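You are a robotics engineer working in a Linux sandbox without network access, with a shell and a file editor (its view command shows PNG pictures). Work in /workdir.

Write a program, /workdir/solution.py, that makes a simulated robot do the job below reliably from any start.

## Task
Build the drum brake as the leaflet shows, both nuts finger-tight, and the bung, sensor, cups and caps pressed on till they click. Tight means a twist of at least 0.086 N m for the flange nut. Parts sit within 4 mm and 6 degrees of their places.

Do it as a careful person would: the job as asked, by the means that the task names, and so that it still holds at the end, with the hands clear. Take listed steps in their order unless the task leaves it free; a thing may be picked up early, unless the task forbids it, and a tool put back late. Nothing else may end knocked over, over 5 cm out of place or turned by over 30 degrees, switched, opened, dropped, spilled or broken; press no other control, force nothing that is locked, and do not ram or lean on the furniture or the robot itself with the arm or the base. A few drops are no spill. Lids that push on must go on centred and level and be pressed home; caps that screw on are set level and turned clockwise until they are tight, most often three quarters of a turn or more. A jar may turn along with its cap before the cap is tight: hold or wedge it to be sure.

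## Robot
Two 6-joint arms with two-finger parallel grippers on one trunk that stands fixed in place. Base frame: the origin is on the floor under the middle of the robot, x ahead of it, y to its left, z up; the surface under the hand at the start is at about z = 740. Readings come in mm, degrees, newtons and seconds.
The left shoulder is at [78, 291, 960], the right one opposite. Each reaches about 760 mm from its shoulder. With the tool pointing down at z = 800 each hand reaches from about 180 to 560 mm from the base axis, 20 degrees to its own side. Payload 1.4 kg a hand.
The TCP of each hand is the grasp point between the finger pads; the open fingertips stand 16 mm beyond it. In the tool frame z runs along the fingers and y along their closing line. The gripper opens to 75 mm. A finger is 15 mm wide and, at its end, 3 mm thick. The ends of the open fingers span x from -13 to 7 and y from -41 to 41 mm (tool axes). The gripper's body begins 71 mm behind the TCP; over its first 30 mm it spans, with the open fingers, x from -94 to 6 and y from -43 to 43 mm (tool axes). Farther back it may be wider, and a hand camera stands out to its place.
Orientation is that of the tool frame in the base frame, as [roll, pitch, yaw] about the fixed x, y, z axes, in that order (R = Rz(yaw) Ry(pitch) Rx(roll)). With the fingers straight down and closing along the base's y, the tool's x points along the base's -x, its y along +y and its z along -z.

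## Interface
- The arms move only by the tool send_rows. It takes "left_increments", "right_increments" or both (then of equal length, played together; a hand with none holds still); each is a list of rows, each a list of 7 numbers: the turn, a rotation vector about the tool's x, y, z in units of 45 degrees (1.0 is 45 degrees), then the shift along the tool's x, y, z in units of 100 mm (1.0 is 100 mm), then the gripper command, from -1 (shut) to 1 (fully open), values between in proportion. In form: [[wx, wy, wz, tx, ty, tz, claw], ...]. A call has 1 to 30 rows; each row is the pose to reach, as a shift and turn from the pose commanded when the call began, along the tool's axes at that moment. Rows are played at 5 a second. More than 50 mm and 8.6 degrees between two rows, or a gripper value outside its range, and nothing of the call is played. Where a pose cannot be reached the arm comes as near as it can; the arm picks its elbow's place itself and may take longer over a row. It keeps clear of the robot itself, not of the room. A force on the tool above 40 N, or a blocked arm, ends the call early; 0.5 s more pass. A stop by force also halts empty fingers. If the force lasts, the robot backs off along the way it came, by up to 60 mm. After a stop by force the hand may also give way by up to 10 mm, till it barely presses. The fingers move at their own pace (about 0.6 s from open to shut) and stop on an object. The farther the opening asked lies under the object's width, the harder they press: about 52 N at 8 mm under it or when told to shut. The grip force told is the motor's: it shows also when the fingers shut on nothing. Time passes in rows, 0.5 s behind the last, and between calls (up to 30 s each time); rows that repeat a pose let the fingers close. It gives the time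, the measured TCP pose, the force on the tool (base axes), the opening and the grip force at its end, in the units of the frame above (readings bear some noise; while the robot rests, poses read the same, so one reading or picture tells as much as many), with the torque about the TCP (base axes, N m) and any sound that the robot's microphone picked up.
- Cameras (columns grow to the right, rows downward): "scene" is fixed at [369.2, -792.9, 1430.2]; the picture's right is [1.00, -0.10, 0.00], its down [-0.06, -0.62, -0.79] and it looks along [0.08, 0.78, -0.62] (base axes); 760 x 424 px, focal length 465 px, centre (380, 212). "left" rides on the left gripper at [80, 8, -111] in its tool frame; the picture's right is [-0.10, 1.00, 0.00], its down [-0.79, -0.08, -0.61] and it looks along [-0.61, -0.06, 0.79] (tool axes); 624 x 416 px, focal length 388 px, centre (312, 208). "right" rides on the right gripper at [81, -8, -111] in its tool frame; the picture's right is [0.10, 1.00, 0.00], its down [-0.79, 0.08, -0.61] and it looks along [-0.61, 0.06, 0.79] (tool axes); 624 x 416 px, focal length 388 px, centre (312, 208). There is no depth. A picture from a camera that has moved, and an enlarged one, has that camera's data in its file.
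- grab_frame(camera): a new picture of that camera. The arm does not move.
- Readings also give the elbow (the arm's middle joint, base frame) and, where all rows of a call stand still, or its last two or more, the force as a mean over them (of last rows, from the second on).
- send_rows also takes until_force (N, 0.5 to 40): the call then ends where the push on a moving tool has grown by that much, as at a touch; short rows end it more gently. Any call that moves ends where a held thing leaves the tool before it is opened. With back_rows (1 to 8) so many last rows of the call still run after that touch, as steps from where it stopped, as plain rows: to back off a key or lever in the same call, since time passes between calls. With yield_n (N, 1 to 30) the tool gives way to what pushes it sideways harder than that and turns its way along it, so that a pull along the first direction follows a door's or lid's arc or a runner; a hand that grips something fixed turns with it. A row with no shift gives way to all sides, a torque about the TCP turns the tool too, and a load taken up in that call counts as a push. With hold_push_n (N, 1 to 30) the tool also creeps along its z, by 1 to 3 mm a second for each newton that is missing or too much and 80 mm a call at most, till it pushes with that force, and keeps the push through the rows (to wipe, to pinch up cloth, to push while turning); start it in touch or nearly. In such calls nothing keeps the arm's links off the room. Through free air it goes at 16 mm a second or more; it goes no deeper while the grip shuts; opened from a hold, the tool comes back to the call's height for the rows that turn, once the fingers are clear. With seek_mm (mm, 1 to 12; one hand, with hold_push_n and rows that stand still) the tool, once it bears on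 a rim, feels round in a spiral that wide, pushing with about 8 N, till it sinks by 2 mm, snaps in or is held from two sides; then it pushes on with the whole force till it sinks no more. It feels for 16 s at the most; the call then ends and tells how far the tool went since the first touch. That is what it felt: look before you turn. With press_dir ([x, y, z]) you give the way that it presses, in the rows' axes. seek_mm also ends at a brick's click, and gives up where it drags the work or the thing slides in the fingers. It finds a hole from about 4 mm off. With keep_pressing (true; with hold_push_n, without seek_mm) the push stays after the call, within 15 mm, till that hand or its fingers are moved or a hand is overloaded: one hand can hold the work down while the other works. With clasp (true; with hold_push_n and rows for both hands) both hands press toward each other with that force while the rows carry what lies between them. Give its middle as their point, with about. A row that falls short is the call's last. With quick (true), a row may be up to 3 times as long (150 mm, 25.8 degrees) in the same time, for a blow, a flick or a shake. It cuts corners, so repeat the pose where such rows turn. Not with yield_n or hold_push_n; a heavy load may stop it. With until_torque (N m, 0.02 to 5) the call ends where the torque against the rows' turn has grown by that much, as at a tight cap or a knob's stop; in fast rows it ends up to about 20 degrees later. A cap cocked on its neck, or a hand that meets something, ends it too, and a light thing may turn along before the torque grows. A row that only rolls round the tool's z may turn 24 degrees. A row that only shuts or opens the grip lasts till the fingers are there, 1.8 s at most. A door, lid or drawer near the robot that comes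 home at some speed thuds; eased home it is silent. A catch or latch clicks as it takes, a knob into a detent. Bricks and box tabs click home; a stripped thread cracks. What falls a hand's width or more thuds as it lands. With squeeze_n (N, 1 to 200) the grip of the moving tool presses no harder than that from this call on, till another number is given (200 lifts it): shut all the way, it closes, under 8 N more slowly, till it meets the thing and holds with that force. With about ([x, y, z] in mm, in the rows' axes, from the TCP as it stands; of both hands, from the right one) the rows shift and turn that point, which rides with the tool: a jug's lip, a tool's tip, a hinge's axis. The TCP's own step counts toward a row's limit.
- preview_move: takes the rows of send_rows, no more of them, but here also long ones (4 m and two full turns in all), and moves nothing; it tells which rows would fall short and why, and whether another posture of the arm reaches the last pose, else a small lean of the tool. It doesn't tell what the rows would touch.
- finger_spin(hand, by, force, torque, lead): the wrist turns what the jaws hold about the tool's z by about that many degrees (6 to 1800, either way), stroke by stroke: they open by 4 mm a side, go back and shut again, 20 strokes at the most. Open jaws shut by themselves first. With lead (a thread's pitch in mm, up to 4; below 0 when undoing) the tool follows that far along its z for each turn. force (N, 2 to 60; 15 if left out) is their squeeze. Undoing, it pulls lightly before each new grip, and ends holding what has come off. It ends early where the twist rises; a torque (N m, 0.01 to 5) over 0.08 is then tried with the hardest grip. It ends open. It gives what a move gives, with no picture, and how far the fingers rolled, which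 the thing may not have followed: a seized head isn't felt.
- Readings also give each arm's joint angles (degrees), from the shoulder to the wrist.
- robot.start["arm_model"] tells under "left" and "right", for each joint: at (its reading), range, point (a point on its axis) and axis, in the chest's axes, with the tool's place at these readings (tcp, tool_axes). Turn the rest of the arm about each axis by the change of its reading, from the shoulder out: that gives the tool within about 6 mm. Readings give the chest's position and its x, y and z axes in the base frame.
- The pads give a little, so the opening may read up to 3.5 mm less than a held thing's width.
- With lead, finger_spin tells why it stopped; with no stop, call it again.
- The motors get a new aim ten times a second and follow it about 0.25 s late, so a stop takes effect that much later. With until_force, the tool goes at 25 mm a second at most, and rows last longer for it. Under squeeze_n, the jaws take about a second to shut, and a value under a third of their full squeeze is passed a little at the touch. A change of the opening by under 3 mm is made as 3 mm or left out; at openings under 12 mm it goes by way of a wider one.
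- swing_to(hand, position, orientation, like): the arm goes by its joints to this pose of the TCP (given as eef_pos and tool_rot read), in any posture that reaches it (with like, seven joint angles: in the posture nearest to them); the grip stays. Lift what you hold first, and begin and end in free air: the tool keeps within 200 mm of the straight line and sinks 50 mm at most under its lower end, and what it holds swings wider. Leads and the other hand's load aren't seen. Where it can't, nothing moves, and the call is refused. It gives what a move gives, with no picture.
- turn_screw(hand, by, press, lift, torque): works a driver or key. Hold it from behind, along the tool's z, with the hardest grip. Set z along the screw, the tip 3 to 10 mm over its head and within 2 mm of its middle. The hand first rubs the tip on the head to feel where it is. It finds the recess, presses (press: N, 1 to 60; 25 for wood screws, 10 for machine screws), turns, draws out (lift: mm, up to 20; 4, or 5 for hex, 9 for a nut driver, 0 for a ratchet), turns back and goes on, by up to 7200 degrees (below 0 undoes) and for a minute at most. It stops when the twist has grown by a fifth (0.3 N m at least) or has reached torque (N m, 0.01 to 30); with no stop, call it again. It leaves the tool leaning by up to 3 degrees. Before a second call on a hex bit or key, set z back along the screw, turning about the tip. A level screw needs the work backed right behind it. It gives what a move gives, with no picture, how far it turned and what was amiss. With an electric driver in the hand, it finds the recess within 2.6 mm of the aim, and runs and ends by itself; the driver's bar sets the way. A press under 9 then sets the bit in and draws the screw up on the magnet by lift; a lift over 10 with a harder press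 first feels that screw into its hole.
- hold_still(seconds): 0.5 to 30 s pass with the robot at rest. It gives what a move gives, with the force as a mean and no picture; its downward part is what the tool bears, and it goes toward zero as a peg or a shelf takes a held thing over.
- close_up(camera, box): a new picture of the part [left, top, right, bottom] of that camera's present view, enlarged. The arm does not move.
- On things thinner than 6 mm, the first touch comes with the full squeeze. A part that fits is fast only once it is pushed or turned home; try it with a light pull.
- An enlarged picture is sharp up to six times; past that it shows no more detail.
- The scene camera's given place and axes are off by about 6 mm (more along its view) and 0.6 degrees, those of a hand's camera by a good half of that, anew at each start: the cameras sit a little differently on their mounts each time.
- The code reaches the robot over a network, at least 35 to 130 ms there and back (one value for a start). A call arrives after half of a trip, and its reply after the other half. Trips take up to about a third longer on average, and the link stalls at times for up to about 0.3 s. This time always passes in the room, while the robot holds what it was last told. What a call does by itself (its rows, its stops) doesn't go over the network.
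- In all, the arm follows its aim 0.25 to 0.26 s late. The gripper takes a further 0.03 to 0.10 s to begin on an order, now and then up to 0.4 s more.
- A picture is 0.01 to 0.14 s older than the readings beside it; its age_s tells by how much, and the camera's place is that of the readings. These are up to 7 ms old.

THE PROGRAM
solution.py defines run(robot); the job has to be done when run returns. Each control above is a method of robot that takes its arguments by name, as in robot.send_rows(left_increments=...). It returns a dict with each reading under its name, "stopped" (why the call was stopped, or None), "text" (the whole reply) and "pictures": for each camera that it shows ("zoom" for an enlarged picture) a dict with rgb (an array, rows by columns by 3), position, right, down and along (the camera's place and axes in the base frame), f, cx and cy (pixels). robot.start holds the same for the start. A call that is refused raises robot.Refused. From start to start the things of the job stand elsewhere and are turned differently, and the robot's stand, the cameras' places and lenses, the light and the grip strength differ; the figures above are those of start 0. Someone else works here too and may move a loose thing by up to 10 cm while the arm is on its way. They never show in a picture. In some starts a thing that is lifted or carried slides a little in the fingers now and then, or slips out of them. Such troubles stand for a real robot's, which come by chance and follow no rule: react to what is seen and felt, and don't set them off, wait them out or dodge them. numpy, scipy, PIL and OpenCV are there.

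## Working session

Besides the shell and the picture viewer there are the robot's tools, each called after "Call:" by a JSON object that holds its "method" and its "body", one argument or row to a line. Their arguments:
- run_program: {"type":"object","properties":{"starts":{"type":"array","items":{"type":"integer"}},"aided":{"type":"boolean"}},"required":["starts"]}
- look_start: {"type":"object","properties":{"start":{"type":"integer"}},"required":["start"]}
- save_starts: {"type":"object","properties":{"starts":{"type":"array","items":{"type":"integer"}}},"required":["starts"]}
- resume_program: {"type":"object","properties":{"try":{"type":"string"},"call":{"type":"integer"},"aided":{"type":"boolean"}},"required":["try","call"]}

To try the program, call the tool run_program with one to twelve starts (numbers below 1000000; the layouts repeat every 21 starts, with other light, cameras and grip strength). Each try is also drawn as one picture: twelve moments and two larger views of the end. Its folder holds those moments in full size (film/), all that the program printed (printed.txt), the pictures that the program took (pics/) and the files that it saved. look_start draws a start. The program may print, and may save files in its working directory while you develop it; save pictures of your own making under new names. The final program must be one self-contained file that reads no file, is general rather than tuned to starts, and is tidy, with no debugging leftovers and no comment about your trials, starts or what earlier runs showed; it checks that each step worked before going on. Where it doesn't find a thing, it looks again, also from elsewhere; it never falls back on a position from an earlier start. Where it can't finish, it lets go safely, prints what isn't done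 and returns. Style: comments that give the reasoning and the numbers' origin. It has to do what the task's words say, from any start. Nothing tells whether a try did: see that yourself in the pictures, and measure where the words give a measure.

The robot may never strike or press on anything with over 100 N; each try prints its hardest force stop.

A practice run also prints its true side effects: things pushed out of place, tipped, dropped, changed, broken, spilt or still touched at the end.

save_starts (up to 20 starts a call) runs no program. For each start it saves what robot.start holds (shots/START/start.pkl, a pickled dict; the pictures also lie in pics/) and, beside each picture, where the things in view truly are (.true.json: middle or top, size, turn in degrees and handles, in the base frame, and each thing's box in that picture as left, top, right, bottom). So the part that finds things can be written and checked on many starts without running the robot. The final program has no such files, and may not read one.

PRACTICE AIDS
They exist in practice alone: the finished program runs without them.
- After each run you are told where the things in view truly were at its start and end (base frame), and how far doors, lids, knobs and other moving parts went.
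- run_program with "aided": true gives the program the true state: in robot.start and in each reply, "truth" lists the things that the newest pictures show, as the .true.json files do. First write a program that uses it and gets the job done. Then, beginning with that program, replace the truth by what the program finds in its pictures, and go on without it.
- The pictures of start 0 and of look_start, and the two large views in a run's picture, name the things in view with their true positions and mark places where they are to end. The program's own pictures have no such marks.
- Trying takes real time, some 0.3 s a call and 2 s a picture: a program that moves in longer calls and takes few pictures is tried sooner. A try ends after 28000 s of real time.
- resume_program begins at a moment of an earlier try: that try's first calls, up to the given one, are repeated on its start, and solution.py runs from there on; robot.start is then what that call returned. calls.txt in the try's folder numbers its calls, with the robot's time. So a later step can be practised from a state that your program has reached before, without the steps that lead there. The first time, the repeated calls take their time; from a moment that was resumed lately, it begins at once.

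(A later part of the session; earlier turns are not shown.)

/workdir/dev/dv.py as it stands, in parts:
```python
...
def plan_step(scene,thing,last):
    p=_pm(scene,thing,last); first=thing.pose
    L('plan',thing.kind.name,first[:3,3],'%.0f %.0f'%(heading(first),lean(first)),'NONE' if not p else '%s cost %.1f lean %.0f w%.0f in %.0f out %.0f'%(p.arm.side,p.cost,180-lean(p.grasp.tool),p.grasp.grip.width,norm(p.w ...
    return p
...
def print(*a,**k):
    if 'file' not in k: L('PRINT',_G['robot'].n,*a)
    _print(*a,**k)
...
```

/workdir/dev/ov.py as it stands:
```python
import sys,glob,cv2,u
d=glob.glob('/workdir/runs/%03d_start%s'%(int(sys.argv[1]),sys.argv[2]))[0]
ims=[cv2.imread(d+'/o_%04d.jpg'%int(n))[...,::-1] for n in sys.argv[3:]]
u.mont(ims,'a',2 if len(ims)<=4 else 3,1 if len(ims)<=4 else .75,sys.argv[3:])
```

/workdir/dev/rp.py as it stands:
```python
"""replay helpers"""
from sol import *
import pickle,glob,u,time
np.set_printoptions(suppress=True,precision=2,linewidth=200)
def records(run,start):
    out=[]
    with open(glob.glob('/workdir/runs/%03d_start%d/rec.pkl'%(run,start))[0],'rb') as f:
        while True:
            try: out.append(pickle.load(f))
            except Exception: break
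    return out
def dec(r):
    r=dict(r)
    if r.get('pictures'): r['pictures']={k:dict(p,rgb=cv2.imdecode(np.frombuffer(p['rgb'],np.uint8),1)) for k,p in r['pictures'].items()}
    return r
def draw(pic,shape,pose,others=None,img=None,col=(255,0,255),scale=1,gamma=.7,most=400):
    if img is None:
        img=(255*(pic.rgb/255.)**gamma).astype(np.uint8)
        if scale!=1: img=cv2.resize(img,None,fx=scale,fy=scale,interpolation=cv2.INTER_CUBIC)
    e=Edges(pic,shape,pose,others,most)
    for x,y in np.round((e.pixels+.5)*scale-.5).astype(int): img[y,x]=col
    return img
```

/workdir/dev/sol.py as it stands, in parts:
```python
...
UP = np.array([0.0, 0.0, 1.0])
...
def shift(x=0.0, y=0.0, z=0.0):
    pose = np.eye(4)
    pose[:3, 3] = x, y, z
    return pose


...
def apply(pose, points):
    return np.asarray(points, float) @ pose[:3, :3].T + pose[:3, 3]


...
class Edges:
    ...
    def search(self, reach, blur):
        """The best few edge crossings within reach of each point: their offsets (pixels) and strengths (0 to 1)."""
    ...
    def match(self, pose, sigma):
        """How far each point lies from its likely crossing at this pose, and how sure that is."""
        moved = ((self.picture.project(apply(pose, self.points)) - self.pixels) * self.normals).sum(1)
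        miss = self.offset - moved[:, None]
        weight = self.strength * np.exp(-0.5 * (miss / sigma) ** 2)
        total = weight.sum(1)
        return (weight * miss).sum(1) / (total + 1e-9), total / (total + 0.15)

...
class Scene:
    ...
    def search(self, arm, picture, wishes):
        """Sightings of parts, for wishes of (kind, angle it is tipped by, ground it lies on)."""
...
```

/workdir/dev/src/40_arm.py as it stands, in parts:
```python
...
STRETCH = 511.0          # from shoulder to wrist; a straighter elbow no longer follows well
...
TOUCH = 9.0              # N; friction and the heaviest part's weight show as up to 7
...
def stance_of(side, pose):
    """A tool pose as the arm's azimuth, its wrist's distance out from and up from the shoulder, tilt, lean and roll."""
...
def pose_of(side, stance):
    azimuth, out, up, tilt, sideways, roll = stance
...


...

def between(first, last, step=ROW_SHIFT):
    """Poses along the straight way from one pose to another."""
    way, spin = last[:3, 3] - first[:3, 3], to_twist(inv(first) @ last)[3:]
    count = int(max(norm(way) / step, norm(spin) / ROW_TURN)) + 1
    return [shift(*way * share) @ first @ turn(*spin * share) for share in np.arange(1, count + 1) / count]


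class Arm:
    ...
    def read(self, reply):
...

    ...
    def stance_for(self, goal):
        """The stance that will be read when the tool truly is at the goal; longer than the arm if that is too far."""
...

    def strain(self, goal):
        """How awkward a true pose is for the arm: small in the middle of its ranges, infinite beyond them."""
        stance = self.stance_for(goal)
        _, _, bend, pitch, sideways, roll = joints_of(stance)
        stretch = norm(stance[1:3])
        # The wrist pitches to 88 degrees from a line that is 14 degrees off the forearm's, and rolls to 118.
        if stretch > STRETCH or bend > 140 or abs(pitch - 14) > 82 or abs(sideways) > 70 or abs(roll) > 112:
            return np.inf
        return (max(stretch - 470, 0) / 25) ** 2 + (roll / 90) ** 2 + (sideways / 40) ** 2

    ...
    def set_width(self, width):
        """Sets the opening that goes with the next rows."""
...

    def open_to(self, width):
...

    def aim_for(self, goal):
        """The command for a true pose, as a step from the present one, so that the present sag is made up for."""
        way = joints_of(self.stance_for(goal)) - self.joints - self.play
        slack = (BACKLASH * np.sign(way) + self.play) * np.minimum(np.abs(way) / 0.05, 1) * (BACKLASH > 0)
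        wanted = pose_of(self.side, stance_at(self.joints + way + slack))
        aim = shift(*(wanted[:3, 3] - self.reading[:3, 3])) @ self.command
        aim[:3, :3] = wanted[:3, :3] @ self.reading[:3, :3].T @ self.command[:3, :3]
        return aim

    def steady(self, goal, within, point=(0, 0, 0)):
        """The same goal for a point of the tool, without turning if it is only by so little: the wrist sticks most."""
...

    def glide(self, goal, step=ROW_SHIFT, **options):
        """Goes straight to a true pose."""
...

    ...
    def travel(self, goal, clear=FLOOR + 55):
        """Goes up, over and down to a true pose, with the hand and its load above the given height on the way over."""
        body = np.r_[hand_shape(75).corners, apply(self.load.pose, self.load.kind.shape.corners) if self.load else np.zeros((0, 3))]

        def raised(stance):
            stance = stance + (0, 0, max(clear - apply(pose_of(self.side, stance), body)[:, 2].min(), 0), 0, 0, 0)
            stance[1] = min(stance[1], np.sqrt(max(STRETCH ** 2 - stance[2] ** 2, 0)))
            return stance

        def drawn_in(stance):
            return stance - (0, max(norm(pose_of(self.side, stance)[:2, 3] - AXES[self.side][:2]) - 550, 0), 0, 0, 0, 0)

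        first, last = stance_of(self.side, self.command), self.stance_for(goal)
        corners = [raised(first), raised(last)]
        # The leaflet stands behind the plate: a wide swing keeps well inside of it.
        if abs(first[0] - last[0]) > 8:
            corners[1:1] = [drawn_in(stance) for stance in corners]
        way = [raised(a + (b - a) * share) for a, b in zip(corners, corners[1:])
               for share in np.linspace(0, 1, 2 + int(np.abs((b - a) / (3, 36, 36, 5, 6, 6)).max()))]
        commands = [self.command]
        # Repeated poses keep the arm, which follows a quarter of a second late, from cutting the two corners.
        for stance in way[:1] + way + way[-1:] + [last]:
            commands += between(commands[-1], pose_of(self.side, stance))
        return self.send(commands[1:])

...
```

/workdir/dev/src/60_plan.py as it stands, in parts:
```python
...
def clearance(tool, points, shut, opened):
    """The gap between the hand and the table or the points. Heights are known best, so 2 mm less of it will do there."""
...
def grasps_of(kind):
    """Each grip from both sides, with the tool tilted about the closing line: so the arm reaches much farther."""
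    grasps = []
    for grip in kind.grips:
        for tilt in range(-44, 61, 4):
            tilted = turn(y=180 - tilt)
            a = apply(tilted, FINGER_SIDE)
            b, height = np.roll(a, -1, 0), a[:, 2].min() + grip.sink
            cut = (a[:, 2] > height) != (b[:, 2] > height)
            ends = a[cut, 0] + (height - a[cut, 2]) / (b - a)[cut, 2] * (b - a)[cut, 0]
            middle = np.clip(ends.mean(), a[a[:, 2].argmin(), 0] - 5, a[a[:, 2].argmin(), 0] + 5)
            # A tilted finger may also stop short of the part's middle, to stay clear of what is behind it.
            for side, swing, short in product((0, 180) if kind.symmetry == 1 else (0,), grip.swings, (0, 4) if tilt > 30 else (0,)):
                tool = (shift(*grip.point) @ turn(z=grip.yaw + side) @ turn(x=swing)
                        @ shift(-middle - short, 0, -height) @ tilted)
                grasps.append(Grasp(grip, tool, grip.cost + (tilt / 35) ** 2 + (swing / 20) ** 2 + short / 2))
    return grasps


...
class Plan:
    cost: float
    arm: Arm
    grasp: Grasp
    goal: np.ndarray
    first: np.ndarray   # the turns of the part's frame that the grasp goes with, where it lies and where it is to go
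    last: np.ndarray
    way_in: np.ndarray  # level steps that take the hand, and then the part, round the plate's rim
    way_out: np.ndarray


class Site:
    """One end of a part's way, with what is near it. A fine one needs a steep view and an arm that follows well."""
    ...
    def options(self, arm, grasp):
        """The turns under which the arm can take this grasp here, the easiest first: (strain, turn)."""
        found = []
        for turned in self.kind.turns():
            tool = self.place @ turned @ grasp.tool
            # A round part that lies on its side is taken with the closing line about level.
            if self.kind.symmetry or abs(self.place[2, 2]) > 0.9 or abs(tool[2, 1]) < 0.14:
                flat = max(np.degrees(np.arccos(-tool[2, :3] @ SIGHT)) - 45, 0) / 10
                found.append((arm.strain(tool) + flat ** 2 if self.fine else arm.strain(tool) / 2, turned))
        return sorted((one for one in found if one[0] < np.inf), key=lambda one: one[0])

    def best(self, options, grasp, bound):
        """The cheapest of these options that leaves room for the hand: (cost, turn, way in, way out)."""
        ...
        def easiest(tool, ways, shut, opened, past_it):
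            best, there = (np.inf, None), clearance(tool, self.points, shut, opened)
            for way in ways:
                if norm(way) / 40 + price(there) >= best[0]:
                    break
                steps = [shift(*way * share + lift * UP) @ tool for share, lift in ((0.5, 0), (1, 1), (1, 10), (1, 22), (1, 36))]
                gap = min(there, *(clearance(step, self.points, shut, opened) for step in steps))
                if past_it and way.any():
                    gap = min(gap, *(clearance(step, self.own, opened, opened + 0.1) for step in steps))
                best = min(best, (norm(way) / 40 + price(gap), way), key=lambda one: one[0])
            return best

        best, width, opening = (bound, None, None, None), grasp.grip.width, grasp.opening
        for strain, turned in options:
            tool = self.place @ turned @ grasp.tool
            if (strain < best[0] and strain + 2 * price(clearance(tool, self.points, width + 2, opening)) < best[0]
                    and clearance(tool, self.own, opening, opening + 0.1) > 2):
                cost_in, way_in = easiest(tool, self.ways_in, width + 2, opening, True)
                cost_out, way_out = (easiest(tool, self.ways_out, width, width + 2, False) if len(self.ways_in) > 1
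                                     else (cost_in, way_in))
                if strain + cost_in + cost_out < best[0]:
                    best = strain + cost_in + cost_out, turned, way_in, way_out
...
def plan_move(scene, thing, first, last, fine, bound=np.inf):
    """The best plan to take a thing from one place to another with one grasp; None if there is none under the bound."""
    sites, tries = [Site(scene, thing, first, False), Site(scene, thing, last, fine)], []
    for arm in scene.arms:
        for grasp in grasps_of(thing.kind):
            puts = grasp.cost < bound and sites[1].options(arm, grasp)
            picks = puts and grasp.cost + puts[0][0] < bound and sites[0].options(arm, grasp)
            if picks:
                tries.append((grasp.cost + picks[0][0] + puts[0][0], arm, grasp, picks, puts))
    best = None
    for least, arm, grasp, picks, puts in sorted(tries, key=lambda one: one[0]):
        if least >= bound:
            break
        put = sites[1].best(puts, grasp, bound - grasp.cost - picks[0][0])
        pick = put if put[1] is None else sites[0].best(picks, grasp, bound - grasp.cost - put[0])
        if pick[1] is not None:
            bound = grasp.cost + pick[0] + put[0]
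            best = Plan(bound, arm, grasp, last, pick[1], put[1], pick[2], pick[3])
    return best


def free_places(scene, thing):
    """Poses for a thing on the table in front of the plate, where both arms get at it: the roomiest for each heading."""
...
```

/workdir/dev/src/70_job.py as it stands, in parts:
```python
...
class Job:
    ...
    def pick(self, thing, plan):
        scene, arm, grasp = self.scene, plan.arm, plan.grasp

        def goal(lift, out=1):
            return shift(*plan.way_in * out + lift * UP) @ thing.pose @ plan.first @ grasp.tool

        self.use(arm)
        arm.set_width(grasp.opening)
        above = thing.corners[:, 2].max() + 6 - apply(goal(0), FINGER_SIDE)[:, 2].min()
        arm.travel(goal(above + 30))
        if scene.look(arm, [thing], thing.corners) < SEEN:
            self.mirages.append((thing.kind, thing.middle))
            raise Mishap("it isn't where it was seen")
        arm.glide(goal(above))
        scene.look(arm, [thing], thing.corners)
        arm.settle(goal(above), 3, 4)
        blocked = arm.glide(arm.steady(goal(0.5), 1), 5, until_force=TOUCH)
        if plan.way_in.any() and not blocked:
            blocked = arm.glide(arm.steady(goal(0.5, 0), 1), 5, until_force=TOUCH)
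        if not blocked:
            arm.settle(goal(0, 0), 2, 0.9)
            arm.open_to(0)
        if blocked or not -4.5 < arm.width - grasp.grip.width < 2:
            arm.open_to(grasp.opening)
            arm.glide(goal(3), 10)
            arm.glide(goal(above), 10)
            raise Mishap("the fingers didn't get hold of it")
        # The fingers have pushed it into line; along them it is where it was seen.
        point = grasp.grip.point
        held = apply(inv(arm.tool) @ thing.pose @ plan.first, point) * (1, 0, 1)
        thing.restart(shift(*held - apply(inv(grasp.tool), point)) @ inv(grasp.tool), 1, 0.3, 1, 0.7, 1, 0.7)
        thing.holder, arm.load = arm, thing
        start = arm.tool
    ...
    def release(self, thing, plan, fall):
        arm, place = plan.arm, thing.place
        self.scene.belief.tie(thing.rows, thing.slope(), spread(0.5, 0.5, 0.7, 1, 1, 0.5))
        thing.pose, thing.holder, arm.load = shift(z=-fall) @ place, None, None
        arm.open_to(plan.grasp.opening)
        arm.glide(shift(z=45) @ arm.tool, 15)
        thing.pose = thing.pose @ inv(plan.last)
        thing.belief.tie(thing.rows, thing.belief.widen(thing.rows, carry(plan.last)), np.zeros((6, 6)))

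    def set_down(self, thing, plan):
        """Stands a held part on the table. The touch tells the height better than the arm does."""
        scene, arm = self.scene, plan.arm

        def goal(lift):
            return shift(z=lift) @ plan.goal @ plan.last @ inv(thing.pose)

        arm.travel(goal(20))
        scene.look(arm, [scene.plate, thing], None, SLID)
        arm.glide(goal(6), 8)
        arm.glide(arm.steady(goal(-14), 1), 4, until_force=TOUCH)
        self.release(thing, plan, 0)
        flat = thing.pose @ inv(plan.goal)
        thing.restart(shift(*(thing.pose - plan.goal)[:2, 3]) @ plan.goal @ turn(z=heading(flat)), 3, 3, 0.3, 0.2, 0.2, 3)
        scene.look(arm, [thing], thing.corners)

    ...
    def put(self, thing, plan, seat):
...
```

```bash
cd /workdir; cat > dev/lg.py <<'EOF'
"""lg.py RUN START [from_step [to_step]] [-v]: condensed log"""
import sys,glob,re
v='-v' in sys.argv; a=[x for x in sys.argv[1:] if x!='-v']
d=glob.glob('/workdir/runs/%03d_start%s'%(int(a[0]),a[1]))[0]
lo=int(a[2]) if len(a)>2 else -1; hi=int(a[3]) if len(a)>3 else (lo if len(a)>2 else 99); step=-1
for l in open(d+'/log.txt'):
    m=re.match(r'===== (\d+) ',l)
    if m: step=int(m[1])
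    if not lo<=step<=hi: continue
    l=re.sub(r' +',' ',l.rstrip()).replace('[ ','[')
    l=re.sub(r'STOP stopped in (row \d+) \(\w+ hand\): (the force on the tool|the) ',r'STOP \1 ',l); l=re.sub(r'; the commanded pose.*?(?= \{|$)','',l)
    if v or re.search(r'=====|plan|PRINT|FOUND|TEXT|STOP|Error|OFF|wriggle',l): print(l[:260 if 'TEXT' in l else 170])
EOF
python3 dev/lg.py 27 1
```

```text
===== 9 hold-down spring
plan hold-down spring [561.4 -247.9 739.2] 0 0 right cost 2.9 lean 16 w17 in 0 out 0 (array([15.8, 2.5, 8.9]), array([16.0, -0.0, -0.0])) RELAY [360.0 0.0]
plan hold-down spring [616.5 -241.3 739.2] -0 0 right cost 3.0 lean 28 w17 in 0 out 0 (array([27.7, 4.6, 8.6]), array([28.0, -0.0, -0.0])) RELAY [360.0 0.0]
 OFF [-168.8 -116.9 -20.7 0.2 -0.8 -0.0]
412 glide r by [0.2 1.0 -19.5] miss [-0.3 -1.1 16.4] 0.3 f[0.5 -0.7 2.4] w15.5 STOP row 4 changed by as much as was asked {'until_force': 9.0}
plan hold-down spring [360.1 -0.2 739.3] -1 0 left cost 1.3 lean 16 w17 in 0 out 0 (array([16.0, -0.1, -0.8]), array([5.7, -15.0, -68.7]))
plan hold-down spring [616.5 -241.3 739.2] -0 0 right cost 3.0 lean 28 w17 in 0 out 0 (array([27.7, 4.6, 8.6]), array([27.7, 4.3, 8.1])) RELAY [380.0 -60.0]
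 OFF [3.5 -0.2 42.9 0.1 -0.8 0.3]
 OFF [-2.9 -0.4 24.0 0.4 -0.0 0.1]
431 wriggle l by [2.8 0.4 -6.0] miss [-1.0 0.2 1.5] 0.3 f[1.0 0.2 -0.3] w15.5
 OFF [-1.0 -0.6 19.6 0.5 -0.1 -0.2]
434 wriggle l by [-0.1 -0.5 -4.8] miss [0.7 0.2 -0.1] 0.2 f[1.1 -0.5 1.6] w15.5
 OFF [0.7 -1.1 -0.1 0.6 -0.3 -0.4]
 OFF [0.4 -1.5 -0.7 0.6 -0.1 -0.3]
 OFF [2.7 -1.0 -0.8 1.2 0.6 -0.2]
===== True [array([2.7, -1.0, -0.8, 1.2, 0.6, 0.8])]
===== 10 hold-down spring
plan hold-down spring [616.5 -241.3 739.2] -0 0 right cost 4.4 lean 24 w17 in 0 out 0 (array([23.7, 3.9, 8.7]), array([10.7, 21.6, 62.5]))
 OFF [3.0 0.1 39.2 -0.1 -0.9 0.2]
 OFF [-1.2 -1.2 22.4 -0.6 -0.5 0.2]
454 wriggle r by [1.1 1.2 -4.4] miss [-0.1 0.3 2.2] 0.3 f[3.0 1.3 0.0] w15.5
 OFF [-0.2 0.1 19.9 -0.4 -0.9 0.1]
457 wriggle r by [-0.2 -0.2 -5.3] miss [0.5 0.8 -0.1] 0.3 f[-4.1 -1.9 0.2] w15.5
 OFF [2.0 -0.1 -0.7 -2.1 -4.3 -0.3]
459 wriggle r by [0.0 -0.9 0.4] miss [-0.0 0.4 1.0] 0.2 f[-0.8 -0.1 -0.1] w15.5
 OFF [-0.2 -0.1 1.0 -0.0 0.1 -0.1]
 OFF [-0.3 -0.2 1.0 -0.2 0.2 -0.3]
 OFF [-2.7 -0.8 -1.0 -1.0 -0.8 -0.4]
===== True [array([-2.7, -0.8, -1.0, -1.0, -0.8, -1.4])]
===== 11 spring cup
plan spring cup [444.6 -272.2 740.0] 0 0 right cost 2.8 lean 0 w21 in 0 out 0 (array([-0.0, -0.0, -3.7]), array([-0.0, -0.0, -0.0])) RELAY [360.0 0.0]
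plan spring cup [681.3 -422.5 740.0] -0 0 right cost 3.2 lean 44 w21 in 0 out 0 (array([43.9, -3.1, -3.2]), array([44.0, -0.0, -0.0])) RELAY [360.0 0.0]
 OFF [-169.1 -122.3 -41.4 0.1 -0.3 0.1]
477 glide r by [0.2 1.0 -19.7] miss [-0.2 -0.6 17.9] 0.0 f[1.7 0.0 1.6] w20.9 STOP row 4 changed by as much as was asked {'until_force': 9.0}
plan spring cup [361.0 -0.2 740.1] 1 0 left cost 1.1 lean 16 w21 in 0 out 0 (array([16.0, 0.3, 0.9]), array([9.4, -13.0, -53.1]))
plan spring cup [681.3 -422.5 740.0] -0 0 right cost 3.2 lean 44 w21 in 0 out 0 (array([43.9, -3.1, -3.2]), array([43.7, -5.7, -6.0])) RELAY [360.0 -80.0]
 OFF [2.7 -0.1 30.5 -0.1 -0.8 -0.1]
 OFF [-2.6 0.8 10.1 0.1 0.0 -0.2]
497 wriggle l by [2.6 -0.8 -6.1] miss [0.1 0.1 1.0] 0.2 f[1.0 -0.5 1.0] w20.9
 OFF [0.0 -0.8 5.2 -0.0 -0.2 -0.3]
501 send l [529.0 126.5 816.7] r-53 tw0.05 f[0.0 0.1 19.3] w20.9 TEXT heard: snap
 OFF [0.1 -0.6 0.1 0.0 -0.3 -0.1]
 OFF [-0.0 -0.2 0.3 0.2 -0.2 -0.1]
===== True [array([-0.0, -0.2, 0.3, 0.2, -0.2, 0.9])]
===== 12 spring cup
plan spring cup [681.3 -422.5 740.0] -0 0 right cost 4.9 lean 44 w21 in 0 out 0 (array([43.9, -3.1, -3.2]), array([44.0, -0.0, -0.0])) RELAY [360.0 0.0]
PRINT 509 spring cup: it isn't where it was seen
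FOUND spring cup [542.5 -329.7 744.5] 0 0
plan spring cup [542.5 -329.7 740.0] 0 0 right cost 3.1 lean 20 w21 in 0 out 0 (array([-3.1, -19.8, 81.0]), array([6.3, 19.0, -109.2]))
 OFF [0.9 -1.5 26.9 0.1 -0.2 -0.4]
 OFF [0.3 -0.6 14.1 0.1 -0.4 -0.5]
537 wriggle r by [-0.4 0.6 -10.1] miss [0.1 0.1 -1.8] 0.1 f[0.9 0.0 0.9] w20.9
 OFF [0.2 -0.0 1.9 0.2 -0.5 0.4]
541 send r [531.1 -34.3 815.0] r-110 tw-0.03 f[0.9 -7.8 17.2] w20.9 TEXT heard: snap
 OFF [0.4 -0.3 -1.5 0.4 -0.4 0.2]
 OFF [0.5 -0.2 -0.2 -0.3 0.4 0.2]
===== True [array([0.5, -0.2, -0.2, -0.3, 0.4, 0.2])]
===== 13 pawl
plan pawl [643.0 400.7 753.0] 89 0 left cost 2.8 lean 32 w6 in 0 out 0 (array([31.9, 2.3, 3.7]), array([27.7, -16.8, -28.9])) RELAY [336.5 9.6]
 OFF [-220.9 -91.7 -23.6 -0.1 -1.0 -0.7]
561 glide l by [-0.3 0.3 -19.7] miss [2.9 -4.6 15.3] 1.2 f[-0.6 -0.7 -0.9] w4.7 STOP row 4 changed by as much as was asked {'until_force': 9.0}
plan pawl [339.9 4.7 740.1] -0 0 left cost 1.1 lean 20 w6 in 0 out 0 (array([19.2, 5.7, 16.1]), array([19.7, -2.6, -6.9]))
 OFF [-4.2 5.7 29.1 1.2 0.7 0.4]
 OFF [0.3 -0.1 16.3 -0.1 0.0 0.2]
578 wriggle l by [-0.4 0.1 -8.8] miss [-0.5 0.1 0.4] 0.2 f[2.4 -0.2 0.2] w4.7
 OFF [-1.2 0.3 7.9 -0.2 0.3 0.2]
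581 wriggle l by [0.4 -0.3 -4.8] miss [-0.3 -0.1 1.0] 0.5 f[2.7 -1.4 6.9] w4.7
 OFF [-0.0 0.1 0.9 -0.4 0.0 -0.0]
 OFF [-0.1 0.1 2.8 -0.4 0.2 0.1]
 OFF [0.2 -0.4 0.9 -0.6 0.0 0.1]
===== True [array([0.8, -0.2, 0.9, -0.6, 0.0, 0.4])]
===== 14 handbrake lever
plan handbrake lever [690.1 401.6 753.0] 88 0 left cost 5.7 lean 44 w6 in 0 out 0 (array([44.0, 1.9, 1.9]), array([39.2, -21.9, -24.5])) RELAY [364.4 -63.9]
 OFF [-180.8 -45.7 -27.1 1.2 0.2 -0.8]
599 glide l by [-0.2 -1.4 -18.5] miss [4.9 -8.1 15.3] 3.1 f[0.7 -0.1 0.9] w4.7 STOP row 5 changed by as much as was asked {'until_force': 9.0}
plan handbrake lever [369.4 -72.0 740.1] -1 0 right cost 3.7 lean 28 w6 in 0 out 0 (array([27.8, -2.9, -5.3]), array([27.8, 0.7, 1.3]))
 OFF [0.1 2.7 30.2 0.2 -0.1 -0.1]
 OFF [0.3 0.7 18.7 0.4 -0.0 -0.0]
616 wriggle r by [-0.4 -0.8 -11.2] miss [-0.4 -0.9 -0.8] 0.6 f[2.0 0.7 -0.4] w4.7
 OFF [-0.8 -0.9 6.6 1.0 0.3 0.2]
619 wriggle r by [0.4 1.0 -4.7] miss [-0.2 -0.3 2.6] 0.5 f[-6.1 -3.8 3.4] w4.7
 OFF [-0.3 -0.5 1.2 -0.3 0.5 0.2]
 OFF [-0.4 -0.5 1.3 -0.2 0.5 0.1]
 OFF [-0.5 -0.3 1.2 1.1 0.1 -0.1]
===== True [array([0.3, -0.4, 1.2, 1.1, 0.1, 0.2])]
===== 15 strut
plan strut [584.6 396.3 758.5] -2 0 left cost 2.6 lean 14 w8 in 0 out 0 (array([8.4, -11.7, 69.3]), array([14.0, -2.9, 112.4]))
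 OFF [-3.9 5.0 22.9 1.1 0.3 -0.1]
 OFF [1.3 2.8 14.9 0.9 -0.1 0.4]
639 wriggle l by [-1.3 -2.5 -7.8] miss [1.4 -0.7 1.1] 0.2 f[-3.5 1.7 0.0] w6.8
 OFF [1.2 -0.3 7.2 0.2 0.1 0.2]
642 wriggle l by [0.7 -0.4 -2.6] miss [0.6 -1.3 1.3] 0.3 f[-1.5 1.1 2.6] w6.8
 OFF [1.2 0.1 -0.6 0.1 -0.1 -0.0]
 OFF [1.2 0.2 -0.7 0.3 -0.0 0.0]
 OFF [1.0 -0.1 -0.4 0.6 0.2 0.0]
===== True [array([2.1, -0.3, -0.4, 0.6, 0.3, 0.1])]
===== 16 red spring
plan red spring [758.6 -264.1 740.0] 3 0 right cost 9.9 lean 52 w64 in 0 out 0 (array([52.0, 0.3, 0.2]), array([-9.4, -51.4, -102.0])) RELAY [360.0 -100.0]
PRINT 650 red spring: it isn't where it was seen
FOUND red spring [761.3 -265.5 746.0] 3 0
plan red spring [761.3 -265.5 740.0] 3 0 NONE
===== False []
PRINT 677 failed 16 red spring
```

```bash
cd /workdir/dev; python3 lg.py 27 1 16 -v | head -12; python3 lg.py 27 1 9 10 -v | grep -A9 -E '^(434|459) '; ls ../runs/027_start1/o_04[3-6]* | xargs -n1 basename | tr '\n' ' '; python3 ov.py 27 1 650 436 439 464
```

```text
===== 16 red spring
plan red spring [758.6 -264.1 740.0] 3 0 right cost 9.9 lean 52 w64 in 0 out 0 (array([52.0, 0.3, 0.2]), array([-9.4, -51.4, -102.0])) RELAY [360.0 -100.0]
648 travel l by [-271.2 330.2 82.8] miss [-0.8 -3.2 5.7] 0.7 f[0.3 0.2 -0.2] w15.8
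649 travel r by [453.1 110.7 -126.3] miss [9.0 0.2 11.2] 0.8 f[-0.3 0.1 0.5] w72.4
 see red spring q0.00
PRINT 650 red spring: it isn't where it was seen
651 travel r by [-123.7 -10.1 58.9] miss [3.7 2.4 -0.7] 0.3 f[0.5 0.9 -1.2] w72.4
 see backing pl q0.00
653 travel r by [-43.6 -4.4 17.4] miss [3.8 1.0 2.7] 0.7 f[3.5 0.0 -0.4] w72.4
 see backing pl q0.00
655 travel r by [79.4 3.2 -40.3] miss [2.4 0.6 5.0] 0.2 f[-3.7 -0.3 0.1] w72.4
 see backing pl q0.00
434 wriggle l by [-0.1 -0.5 -4.8] miss [0.7 0.2 -0.1] 0.2 f[1.1 -0.5 1.6] w15.5
 see backing pl q0.71 moved [0.0 1.2 -0.1 0.0 0.0 0.0]
 see hold-down q0.69
 OFF [0.7 -1.1 -0.1 0.6 -0.3 -0.4]
 see backing pl q0.70
 see hold-down q0.72
 OFF [0.4 -1.5 -0.7 0.6 -0.1 -0.3]
437 send l [531.1 126.6 808.7] r-69 tw0.04 f[3.2 0.0 -0.4] w24.5
438 glide l by [0.0 0.0 45.0] miss [0.4 -0.4 -2.2] 0.2 f[3.0 -1.2 -1.0] w24.5
 see backing pl q0.73
--
459 wriggle r by [0.0 -0.9 0.4] miss [-0.0 0.4 1.0] 0.2 f[-0.8 -0.1 -0.1] w15.5
 see backing pl q0.69
 see hold-down q0.68
 OFF [-0.2 -0.1 1.0 -0.0 0.1 -0.1]
 see backing pl q0.73
 see hold-down q0.67
 OFF [-0.3 -0.2 1.0 -0.2 0.2 -0.3]
462 send r [532.6 -41.6 809.0] r61 tw0.01 f[-1.9 -0.9 -1.1] w24.5
463 glide r by [0.0 0.0 45.0] miss [-5.6 -2.9 1.4] 0.4 f[-0.9 -0.1 1.5] w24.5
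 see backing pl q0.73 moved [-1.0 -1.2 -1.4 -0.2 0.2 0.1]
o_0430.jpg o_0432.jpg o_0435.jpg o_0436.jpg o_0439.jpg o_0443.jpg o_0445.jpg o_0449.jpg o_0451.jpg o_0453.jpg o_0455.jpg o_0458.jpg o_0460.jpg o_0461.jpg o_0464.jpg o_0467.jpg o_0469.jpg 
```

View /workdir/v/a.png

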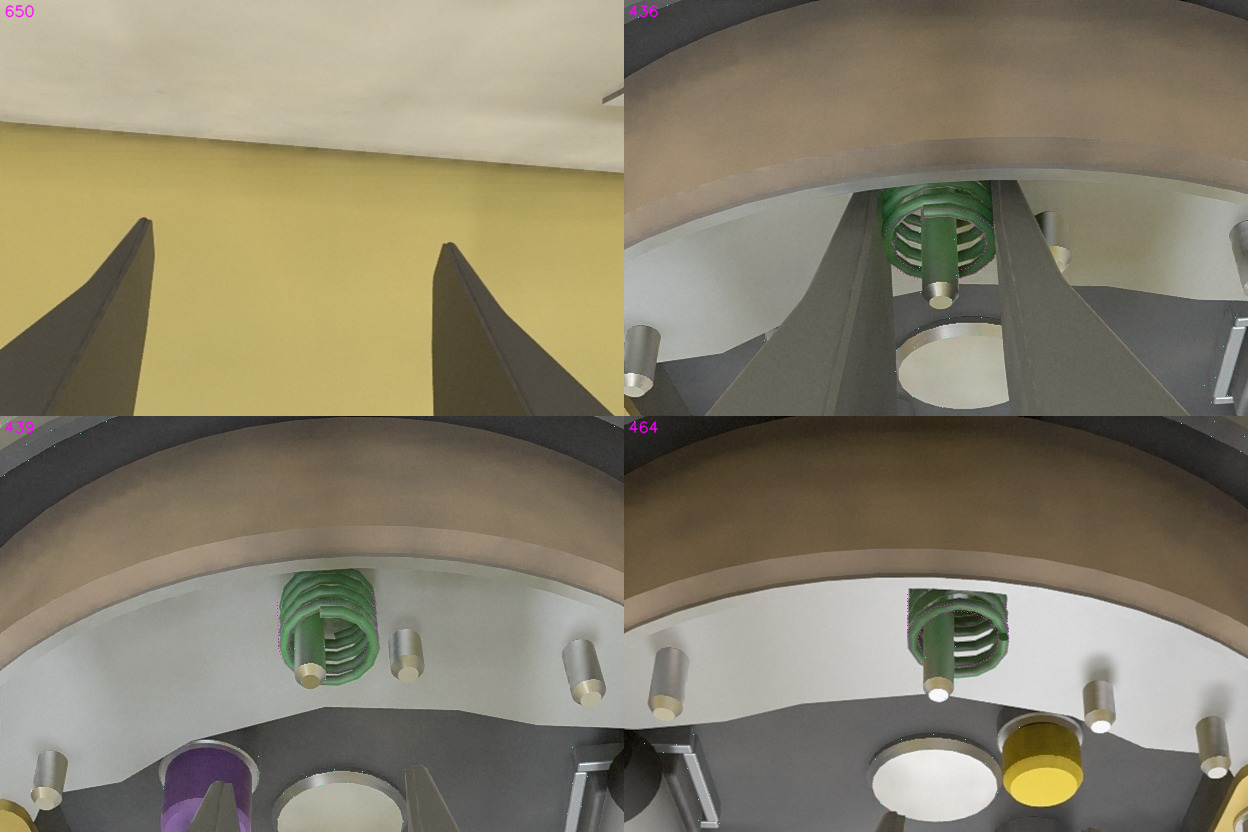

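```bash
cd /workdir/dev; grep -h -B1 -E "by \[ *0.0 +0.0 +45" ../runs/02[3467]*/log.txt ../runs/01[4-7]*/log.txt | grep -v '^--' | sed -e 's/  */ /g' | cut -c1-110 | paste - - | awk '{$4="";$5="";$6="";print}' | cut -c1-150 | head -40
```

```text
273 send l    f[ 1.4 -0.5 0.2] w20.9 274 glide l by [ 0.0 0.0 45.0] miss [-1.5 0.8 -2.7] 0.5 f[ 3.4 -2.0 -0.3] w20.9
331 send l    f[0.0 0.2 0.3] w20.9 332 glide l by [ 0.0 0.0 45.0] miss [ 0.7 -0.5 -2.5] 0.1 f[ 0.1 -0.5 -1.0] w20.9
331 send l    r-25 tz0.04 f[ 2.3 -1.6 -0.7] w20.9 332 glide l by [ 0.0 0.0 45.0] miss [ 0.4 -0.4 -1.3] 0.2 f[ 2.3 -0.9 -1.0] w20.9
419 send r    r29 tz-0.01 f[2.2 1.2 0.4] w24.5 420 glide r by [ 0.0 0.0 45.0] miss [-1.9 -5.4 -4.7] 1.4 f[ 0.7 0.9 -0.3] w24.5
443 send r    r45 tz0.03 f[0.5 0.0 1.0] w24.8 444 glide r by [ 0.0 0.0 45.0] miss [ 0.4 0.2 -4.1] 0.2 f[-3.3 -2.8 -0.5] w24.8
492 send r    r10 tz-0.03 f[-0.3 -0.6 -0.4] w28.8 493 glide r by [ 0.0 0.0 45.0] miss [ 0.2 -1.4 -1.4] 0.5 f[ 3.4 1.4 -0.7] w28.8
413 send r    r-1 tw0.01 f[-0.4 -0.5 -0.4] w24.5 414 glide r by [ 0.0 0.0 45.0] miss [ 0.2 0.2 -2.7] 0.2 f[-0.4 -0.1 -0.7] w24.5
437 send l    r-69 tw0.04 f[ 3.2 0.0 -0.4] w24.5 438 glide l by [ 0.0 0.0 45.0] miss [ 0.4 -0.4 -2.2] 0.2 f[ 3.0 -1.2 -1.0] w24.5
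462 send r    r61 tw0.01 f[-1.9 -0.9 -1.1] w24.5 463 glide r by [ 0.0 0.0 45.0] miss [-5.6 -2.9 1.4] 0.4 f[-0.9 -0.1 1.5] w24.5
478 send r    r-0 tw0.01 f[-0.4 0.6 0.2] w28.8 479 glide r by [ 0.0 0.0 45.0] miss [ 0.4 0.3 -3.5] 0.3 f[-0.8 -0.1 -0.4] w28.8
504 send l    r-53 tw0.05 f[-3.2 1.9 -0.1] w28.8 505 glide l by [ 0.0 0.0 45.0] miss [-0.9 0.7 -2.4] 0.3 f[-0.3 -0.7 -1.2] w28.8
546 send r    r-110 tw0.02 f[ 2.9 0.3 -0.3] w28.8 547 glide r by [ 0.0 0.0 45.0] miss [ 0.2 0.7 -2.7] 0.1 f[-0.4 -0.5 -1.4] w28.8
562 send l    r-29 tw0.00 f[-0.2 0.2 0.2] w14.8 563 glide l by [ 0.0 0.0 45.0] miss [-0.1 0.2 -1.0] 0.4 f[ 0.0 0.7 -0.8] w14.8
585 send l    r-7 tw-0.00 f[-0.1 0.2 0.3] w14.8 586 glide l by [ 0.0 0.0 45.0] miss [ 2.3 -1.2 -3.1] 0.2 f[-0.1 0.6 -1.1] w14.8
600 send l    r-24 tw0.00 f[-0.4 0.6 -0.1] w14.8 601 glide l by [ 0.0 0.0 45.0] miss [-1.3 1.0 -3.4] 0.2 f[ 0.3 0.3 -1.9] w14.8
622 send r    r-0 tw0.03 f[-0.6 0.2 0.0] w14.4 623 glide r by [ 0.0 0.0 45.0] miss [ 2.6 1.4 -6.9] 0.8 f[ 4.5 1.8 -1.1] w14.4
645 send l    r112 tw-0.00 f[-2.2 0.2 1.0] w15.8 646 glide l by [ 0.0 0.0 45.0] miss [ 2.2 -0.8 -3.0] 0.2 f[ 2.6 -1.3 0.0] w15.8
80 send l    f[ 0.4 0.4 -0.8] w27.4 81 glide l by [ 0.0 0.0 45.0] miss [ 0.4 -0.2 -4.8] 0.1 f[ 0.1 0.3 -1.8] w27.4
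116 send l    f[-2.9 2.0 0.8] w26.3 117 glide l by [ 0.0 0.0 45.0] miss [-1.0 0.4 -4.5] 0.2 f[ 2.1 -2.2 0.3] w26.3
141 send l    f[-0.7 -0.5 1.3] w28.1 142 glide l by [ 0.0 0.0 45.0] miss [ 0.2 -0.4 -3.1] 0.5 f[ 3.7 -1.8 -0.5] w28.1
170 send l    f[ 3.3 -0.7 0.8] w33.8 171 glide l by [ 0.0 0.0 45.0] miss [ 5.4 -1.9 3.1] 1.1 f[-4.5 1.0 -1.3] w33.8
192 send l    f[-3.0 2.5 0.8] w14.0 193 glide l by [ 0.0 0.0 45.0] miss [ 1.7 -0.4 -2.9] 0.6 f[ 4.5 -1.6 -1.3] w14.0
216 send r    f[ 0.1 0.3 -0.4] w14.0 217 glide r by [ 0.0 0.0 45.0] miss [ 3.8 2.1 -5.3] 1.2 f[ 0.3 -0.3 -1.0] w14.0
251 send l    f[-0.5 -0.7 1.4] w74.9 252 glide l by [ 0.0 0.0 45.0] miss [-0.1 0.1 -4.8] 0.2 f[ 0.3 -0.5 -1.1] w74.9
```

```bash
cd /workdir/dev; python3 - <<'EOF'
from rp import *
R=records(11,1); print([(j['at'],j['range']) for j in R[0][2]['arm_model']['right']['joints']] if 'joints' in R[0][2]['arm_model']['right'] else R[0][2]['arm_model']['right'])
import glob
mn=[]
for run in glob.glob('/workdir/runs/0*/rec.pkl'):
    a,b=run.split('/')[-2].split('_start')
    for n,kw,r in records(int(a),int(b)):
        for s in ('left','right'):
            if s+'_joint angles' in r: mn.append((r[s+'_joint angles'][3],a,'out of reach' in r.get('text','')))
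print(sorted(set(mn))[:25])
EOF
python3 lg.py 27 1 16 -v | grep -v backing | tail -8
```

```text
{'at': [-34.25, 4.69, 0.0, 88.95, 86.01, 90.49, -33.97], 'range': [[-148.0, 173.0], [-88.0, 118.0], [0.0, 0.0], [2.0, 175.0], [-88.0, 88.0], [2.0, 178.0], [-118.0, 118.0]], 'point': [[60.0, -300.0, -40.9], [76.5, -311.2, 0.0], [76.5, -311.2, 0.0], [94.4, -323.4, 263.1], [299.7, -463.1, 307.4], [332.7, -485.6, 233.7], [300.0, -463.8, 198.1]], 'axis': [[0.0, 0.0, 1.0], [0.5628, 0.8266, 0.0], [0.0, 0.0, 0.0], [0.5628, 0.8266, 0.0], [0.5628, 0.8266, 0.0], [-0.8266, 0.5628, -0.0061], [0.0002, -0.0106, -0.9999]], 'slides': [False, False, False, False, False, False, False], 'tcp': [256.0, -465.0, 67.1], 'tool_axes': [[-1.0, 0.0049, -0.0003], [0.0049, 0.9999, -0.0106], [0.0002, -0.0106, -0.9999]]}
[(15.8, '022', False), (15.9, '023', False), (16.5, '022', True), (16.5, '027', False), (18.3, '022', False), (18.3, '027', False), (18.4, '022', True), (18.8, '022', False), (19.9, '027', False), (21.1, '022', False), (21.8, '022', False), (21.9, '022', False), (23.5, '025', False), (23.5, '026', False), (23.5, '027', False), (23.6, '023', False), (23.6, '024', False), (23.7, '025', False), (23.8, '023', False), (23.8, '027', False), (27.9, '027', False), (28.9, '025', False), (29.1, '025', False), (29.4, '025', False), (29.5, '025', False)]
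670 travel l by [172.6 208.5 -11.0] miss [-0.0 -0.8 3.4] 0.8 f[-4.5 -0.8 -1.2] w15.8
672 travel l by [-55.9 -1.6 4.6] miss [-1.6 0.9 2.8] 1.0 f[-2.7 0.3 -0.8] w15.8
674 travel l by [-53.8 -2.6 -1.9] miss [-1.9 1.7 1.7] 1.1 f[0.5 0.9 -0.9] w15.8
676 travel l by [-69.0 -3.1 -2.8] miss [-3.0 2.6 3.8] 1.2 f[2.7 0.2 -0.3] w15.8
FOUND red spring [761.3 -265.5 746.0] 3 0
plan red spring [761.3 -265.5 740.0] 3 0 NONE
===== False []
PRINT 677 failed 16 red spring
```

```bash
cd /workdir/dev; python3 - <<'EOF'
p='src/40_arm.py'; s=open(p).read()
s=s.replace('''    def strain(self, goal):
        """How awkward a true pose is for the arm: small in the middle of its ranges, infinite beyond them."""''','''    def strain(self, goal, short=0):
        """How awkward a true pose is for the arm: small in the middle of its ranges, infinite beyond them, unless it
        may fall so far short."""''')
s=s.replace("if stretch > STRETCH or bend > 140","if stretch > STRETCH + short or bend > 140")
s=s.replace("return (max(stretch - 470, 0) / 25) ** 2 + (roll / 90) ** 2 + (sideways / 40) ** 2","return (max(stretch - 470, 0) / 25) ** 2 + 2 * max(stretch - STRETCH, 0) + (roll / 90) ** 2 + (sideways / 40) ** 2")
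s=s.replace('''        aim[:3, :3] = wanted[:3, :3] @ self.reading[:3, :3].T @ self.command[:3, :3]
        return aim
''','''        aim[:3, :3] = wanted[:3, :3] @ self.reading[:3, :3].T @ self.command[:3, :3]
        return pose_of(self.side, in_reach(stance_of(self.side, aim), STRETCH + 4))
''')
s=s.replace('''def between(first, last''','''def in_reach(stance, stretch=STRETCH):
    return np.r_[stance[0], min(stance[1], np.sqrt(max(stretch ** 2 - stance[2] ** 2, 0))), stance[2:]]


def between(first, last''')
s=s.replace('''            stance = stance + (0, 0, max(clear - apply(pose_of(self.side, stance), body)[:, 2].min(), 0), 0, 0, 0)
            stance[1] = min(stance[1], np.sqrt(max(STRETCH ** 2 - stance[2] ** 2, 0)))
            return stance
''','''            return in_reach(stance + (0, 0, max(clear - apply(pose_of(self.side, stance), body)[:, 2].min(), 0), 0, 0, 0))
''')
s=s.replace("first, last = stance_of(self.side, self.command), self.stance_for(goal)","first, last = stance_of(self.side, self.command), in_reach(self.stance_for(goal))")
open(p,'w').write(s)

p='src/60_plan.py'; s=open(p).read()
s=s.replace("for tilt in range(-44, 61, 4):","for tilt in (*range(-44, 61, 4), 50, 54):   # at about 54, the camera meets the table")
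s=s.replace("else arm.strain(tool) / 2, turned))","else arm.strain(tool, 9) / 2, turned))")
s=s.replace('''    way_out: np.ndarray

''','''    way_out: np.ndarray
    openings: tuple = ()   # of the fingers, at both ends

''')
s=s.replace('''        return best


def plan_move''','''        return best

    def opening(self, grasp, turned, way):
        """The widest opening that there is room for: the soft arm strays by up to 6 mm on its way down and up."""
        tool, openings = self.place @ turned @ grasp.tool, [min(grasp.opening + more, 75) for more in (12, 8, 4, 0)]
        steps = [tool] + [shift(*way + lift * UP) @ tool for lift in (1, 10, 22, 36)]
        gaps = [min(clearance(step, self.points, grasp.grip.width + 2, opening) for step in steps) for opening in openings]
        return next(opening for opening, gap in zip(openings, gaps) if gap > min(gaps[-1], 5) - 0.3)


def plan_move''')
s=s.replace('''            best = Plan(bound, arm, grasp, last, pick[1], put[1], pick[2], pick[3])
    return best
''','''            best = Plan(bound, arm, grasp, last, pick[1], put[1], pick[2], pick[3])
    if best:
        best.openings = sites[0].opening(best.grasp, best.first, best.way_in), sites[1].opening(best.grasp, best.last, 0)
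    return best
''')
open(p,'w').write(s)

p='src/70_job.py'; s=open(p).read()
s=s.replace("        arm.set_width(grasp.opening)\n","        arm.set_width(plan.openings[0])\n")
s=s.replace("        arm.travel(goal(above + 30))\n","        arm.travel(goal(above + 12) @ shift(z=-22))   # back along the tool, so that a tilted camera has it in view\n")
s=s.replace("            arm.open_to(grasp.opening)\n","            arm.open_to(plan.openings[0])\n")
s=s.replace("arm.open_to(plan.grasp.opening)","arm.open_to(plan.openings[1])")
s=s.replace("arm.glide(arm.steady(goal(-14), 1), 4, until_force=TOUCH)","arm.glide(arm.steady(goal(-10), 1), 4, until_force=6)")
open(p,'w').write(s)
p='dv.py'; s=open(p).read()
s=s.replace("'RELAY %s'%p.goal[:2,3] if p and p.goal is not last else '')","p and p.openings,'RELAY %s'%p.goal[:2,3] if p and p.goal is not last else '')")
open(p,'w').write(s)
EOF
ls ../runs/027_start1/ck*; ./mk.sh 20 /workdir/runs/027_start1/ck_647.pkl
```

```text
../runs/027_start1/ck_397.pkl
../runs/027_start1/ck_439.pkl
../runs/027_start1/ck_464.pkl
../runs/027_start1/ck_506.pkl
../runs/027_start1/ck_548.pkl
../runs/027_start1/ck_587.pkl
../runs/027_start1/ck_624.pkl
../runs/027_start1/ck_647.pkl
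1828 lines
```

Call:
{"method": "resume_program", "body": {
  "try": "027_start1",
  "call": 647
}}

```text
start 1: the program ran to its end; ended at 1327 s after 39 calls; force stops 0; side effects: db upper is still touched; picture: runs/028_start1/film.png
truly, at the start (base frame, mm): wheel cylinder middle [398.0, 240.0, 757.0], turned -89.0 degrees; anchor block middle [471.0, 382.0, 749.0], turned -110.0 degrees; anchor cover plate middle [540.0, 403.0, 754.0], turned -92.0 degrees; leading brake shoe middle [524.0, 176.0, 756.0], turned -84.0 degrees; green hold-down spring middle [559.0, -255.0, 747.0], turned -66.0 degrees; trailing brake shoe middle [510.0, -89.0, 756.0], turned -107.0 degrees; green hold-down spring middle [615.0, -249.0, 747.0], turned -63.0 degrees; handbrake lever middle [689.0, 399.0, 760.0], turned -2.0 degrees; adjuster pawl middle [655.0, 402.0, 760.0], turned -2.0 degrees; adjuster strut middle [592.0, 401.0, 757.0], turned -92.0 degrees; red return spring middle [757.0, -275.0, 746.0], turned -87.0 degrees; blue return spring middle [689.0, -283.0, 746.0], turned -99.0 degrees; spring cup middle [443.0, -276.0, 744.0], turned -62.0 degrees; teal pivot cap middle [465.0, -218.0, 745.0], turned -80.0 degrees; flange nut middle [344.0, 105.0, 746.0], turned -68.0 degrees; spring cup middle [545.0, -330.0, 744.0], turned -73.0 degrees
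truly, at the end (base frame, mm): wheel cylinder middle [608.0, 40.0, 785.0], turned 90.0 degrees; anchor block middle [457.0, 40.0, 777.0], turned 90.0 degrees; anchor cover plate middle [457.0, 40.0, 788.0], turned -90.0 degrees; leading brake shoe middle [533.0, 102.0, 784.0], turned -90.0 degrees; trailing brake shoe middle [533.0, -23.0, 784.0], turned -90.0 degrees; green hold-down spring middle [532.0, -40.0, 793.0], turned 13.0 degrees; handbrake lever middle [540.0, -12.0, 793.0], turned -90.0 degrees; adjuster pawl middle [568.0, 87.0, 793.0], turned -90.0 degrees; adjuster strut middle [565.0, 40.0, 793.0], turned -90.0 degrees; red return spring middle [582.0, 44.0, 808.0], turned -92.0 degrees; blue return spring middle [689.0, -283.0, 746.0], turned -99.0 degrees; spring cup middle [535.0, 119.0, 805.0], turned -46.0 degrees; teal pivot cap middle [465.0, -218.0, 745.0], turned -80.0 degrees; flange nut middle [457.0, 55.0, 795.0], turned -60.0 degrees; spring cup middle [535.0, -39.0, 805.0], turned 108.0 degrees; teal pivot cap middle [397.0, -217.0, 745.0], turned -54.0 degrees
s)
  File "solution.py", line 1762, in g
    r=f(s,*a,**k)
  File "solution.py", line 887, in act
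    width, reply = self.width, control(**arguments)
                               ~~~~~~~^^^^^^^^^^^^^
  File "solution.py", line 1733, in call
    r=getattr(s.robot,name)(**kw); s.n+=1; s.last=r; s.t=r.get("time_s",s.t); s.put(name,kw,r); return r
           ~~~~~~~~~~~~^^
Refused: row 1 steps farther than a row can; nothing moved
```

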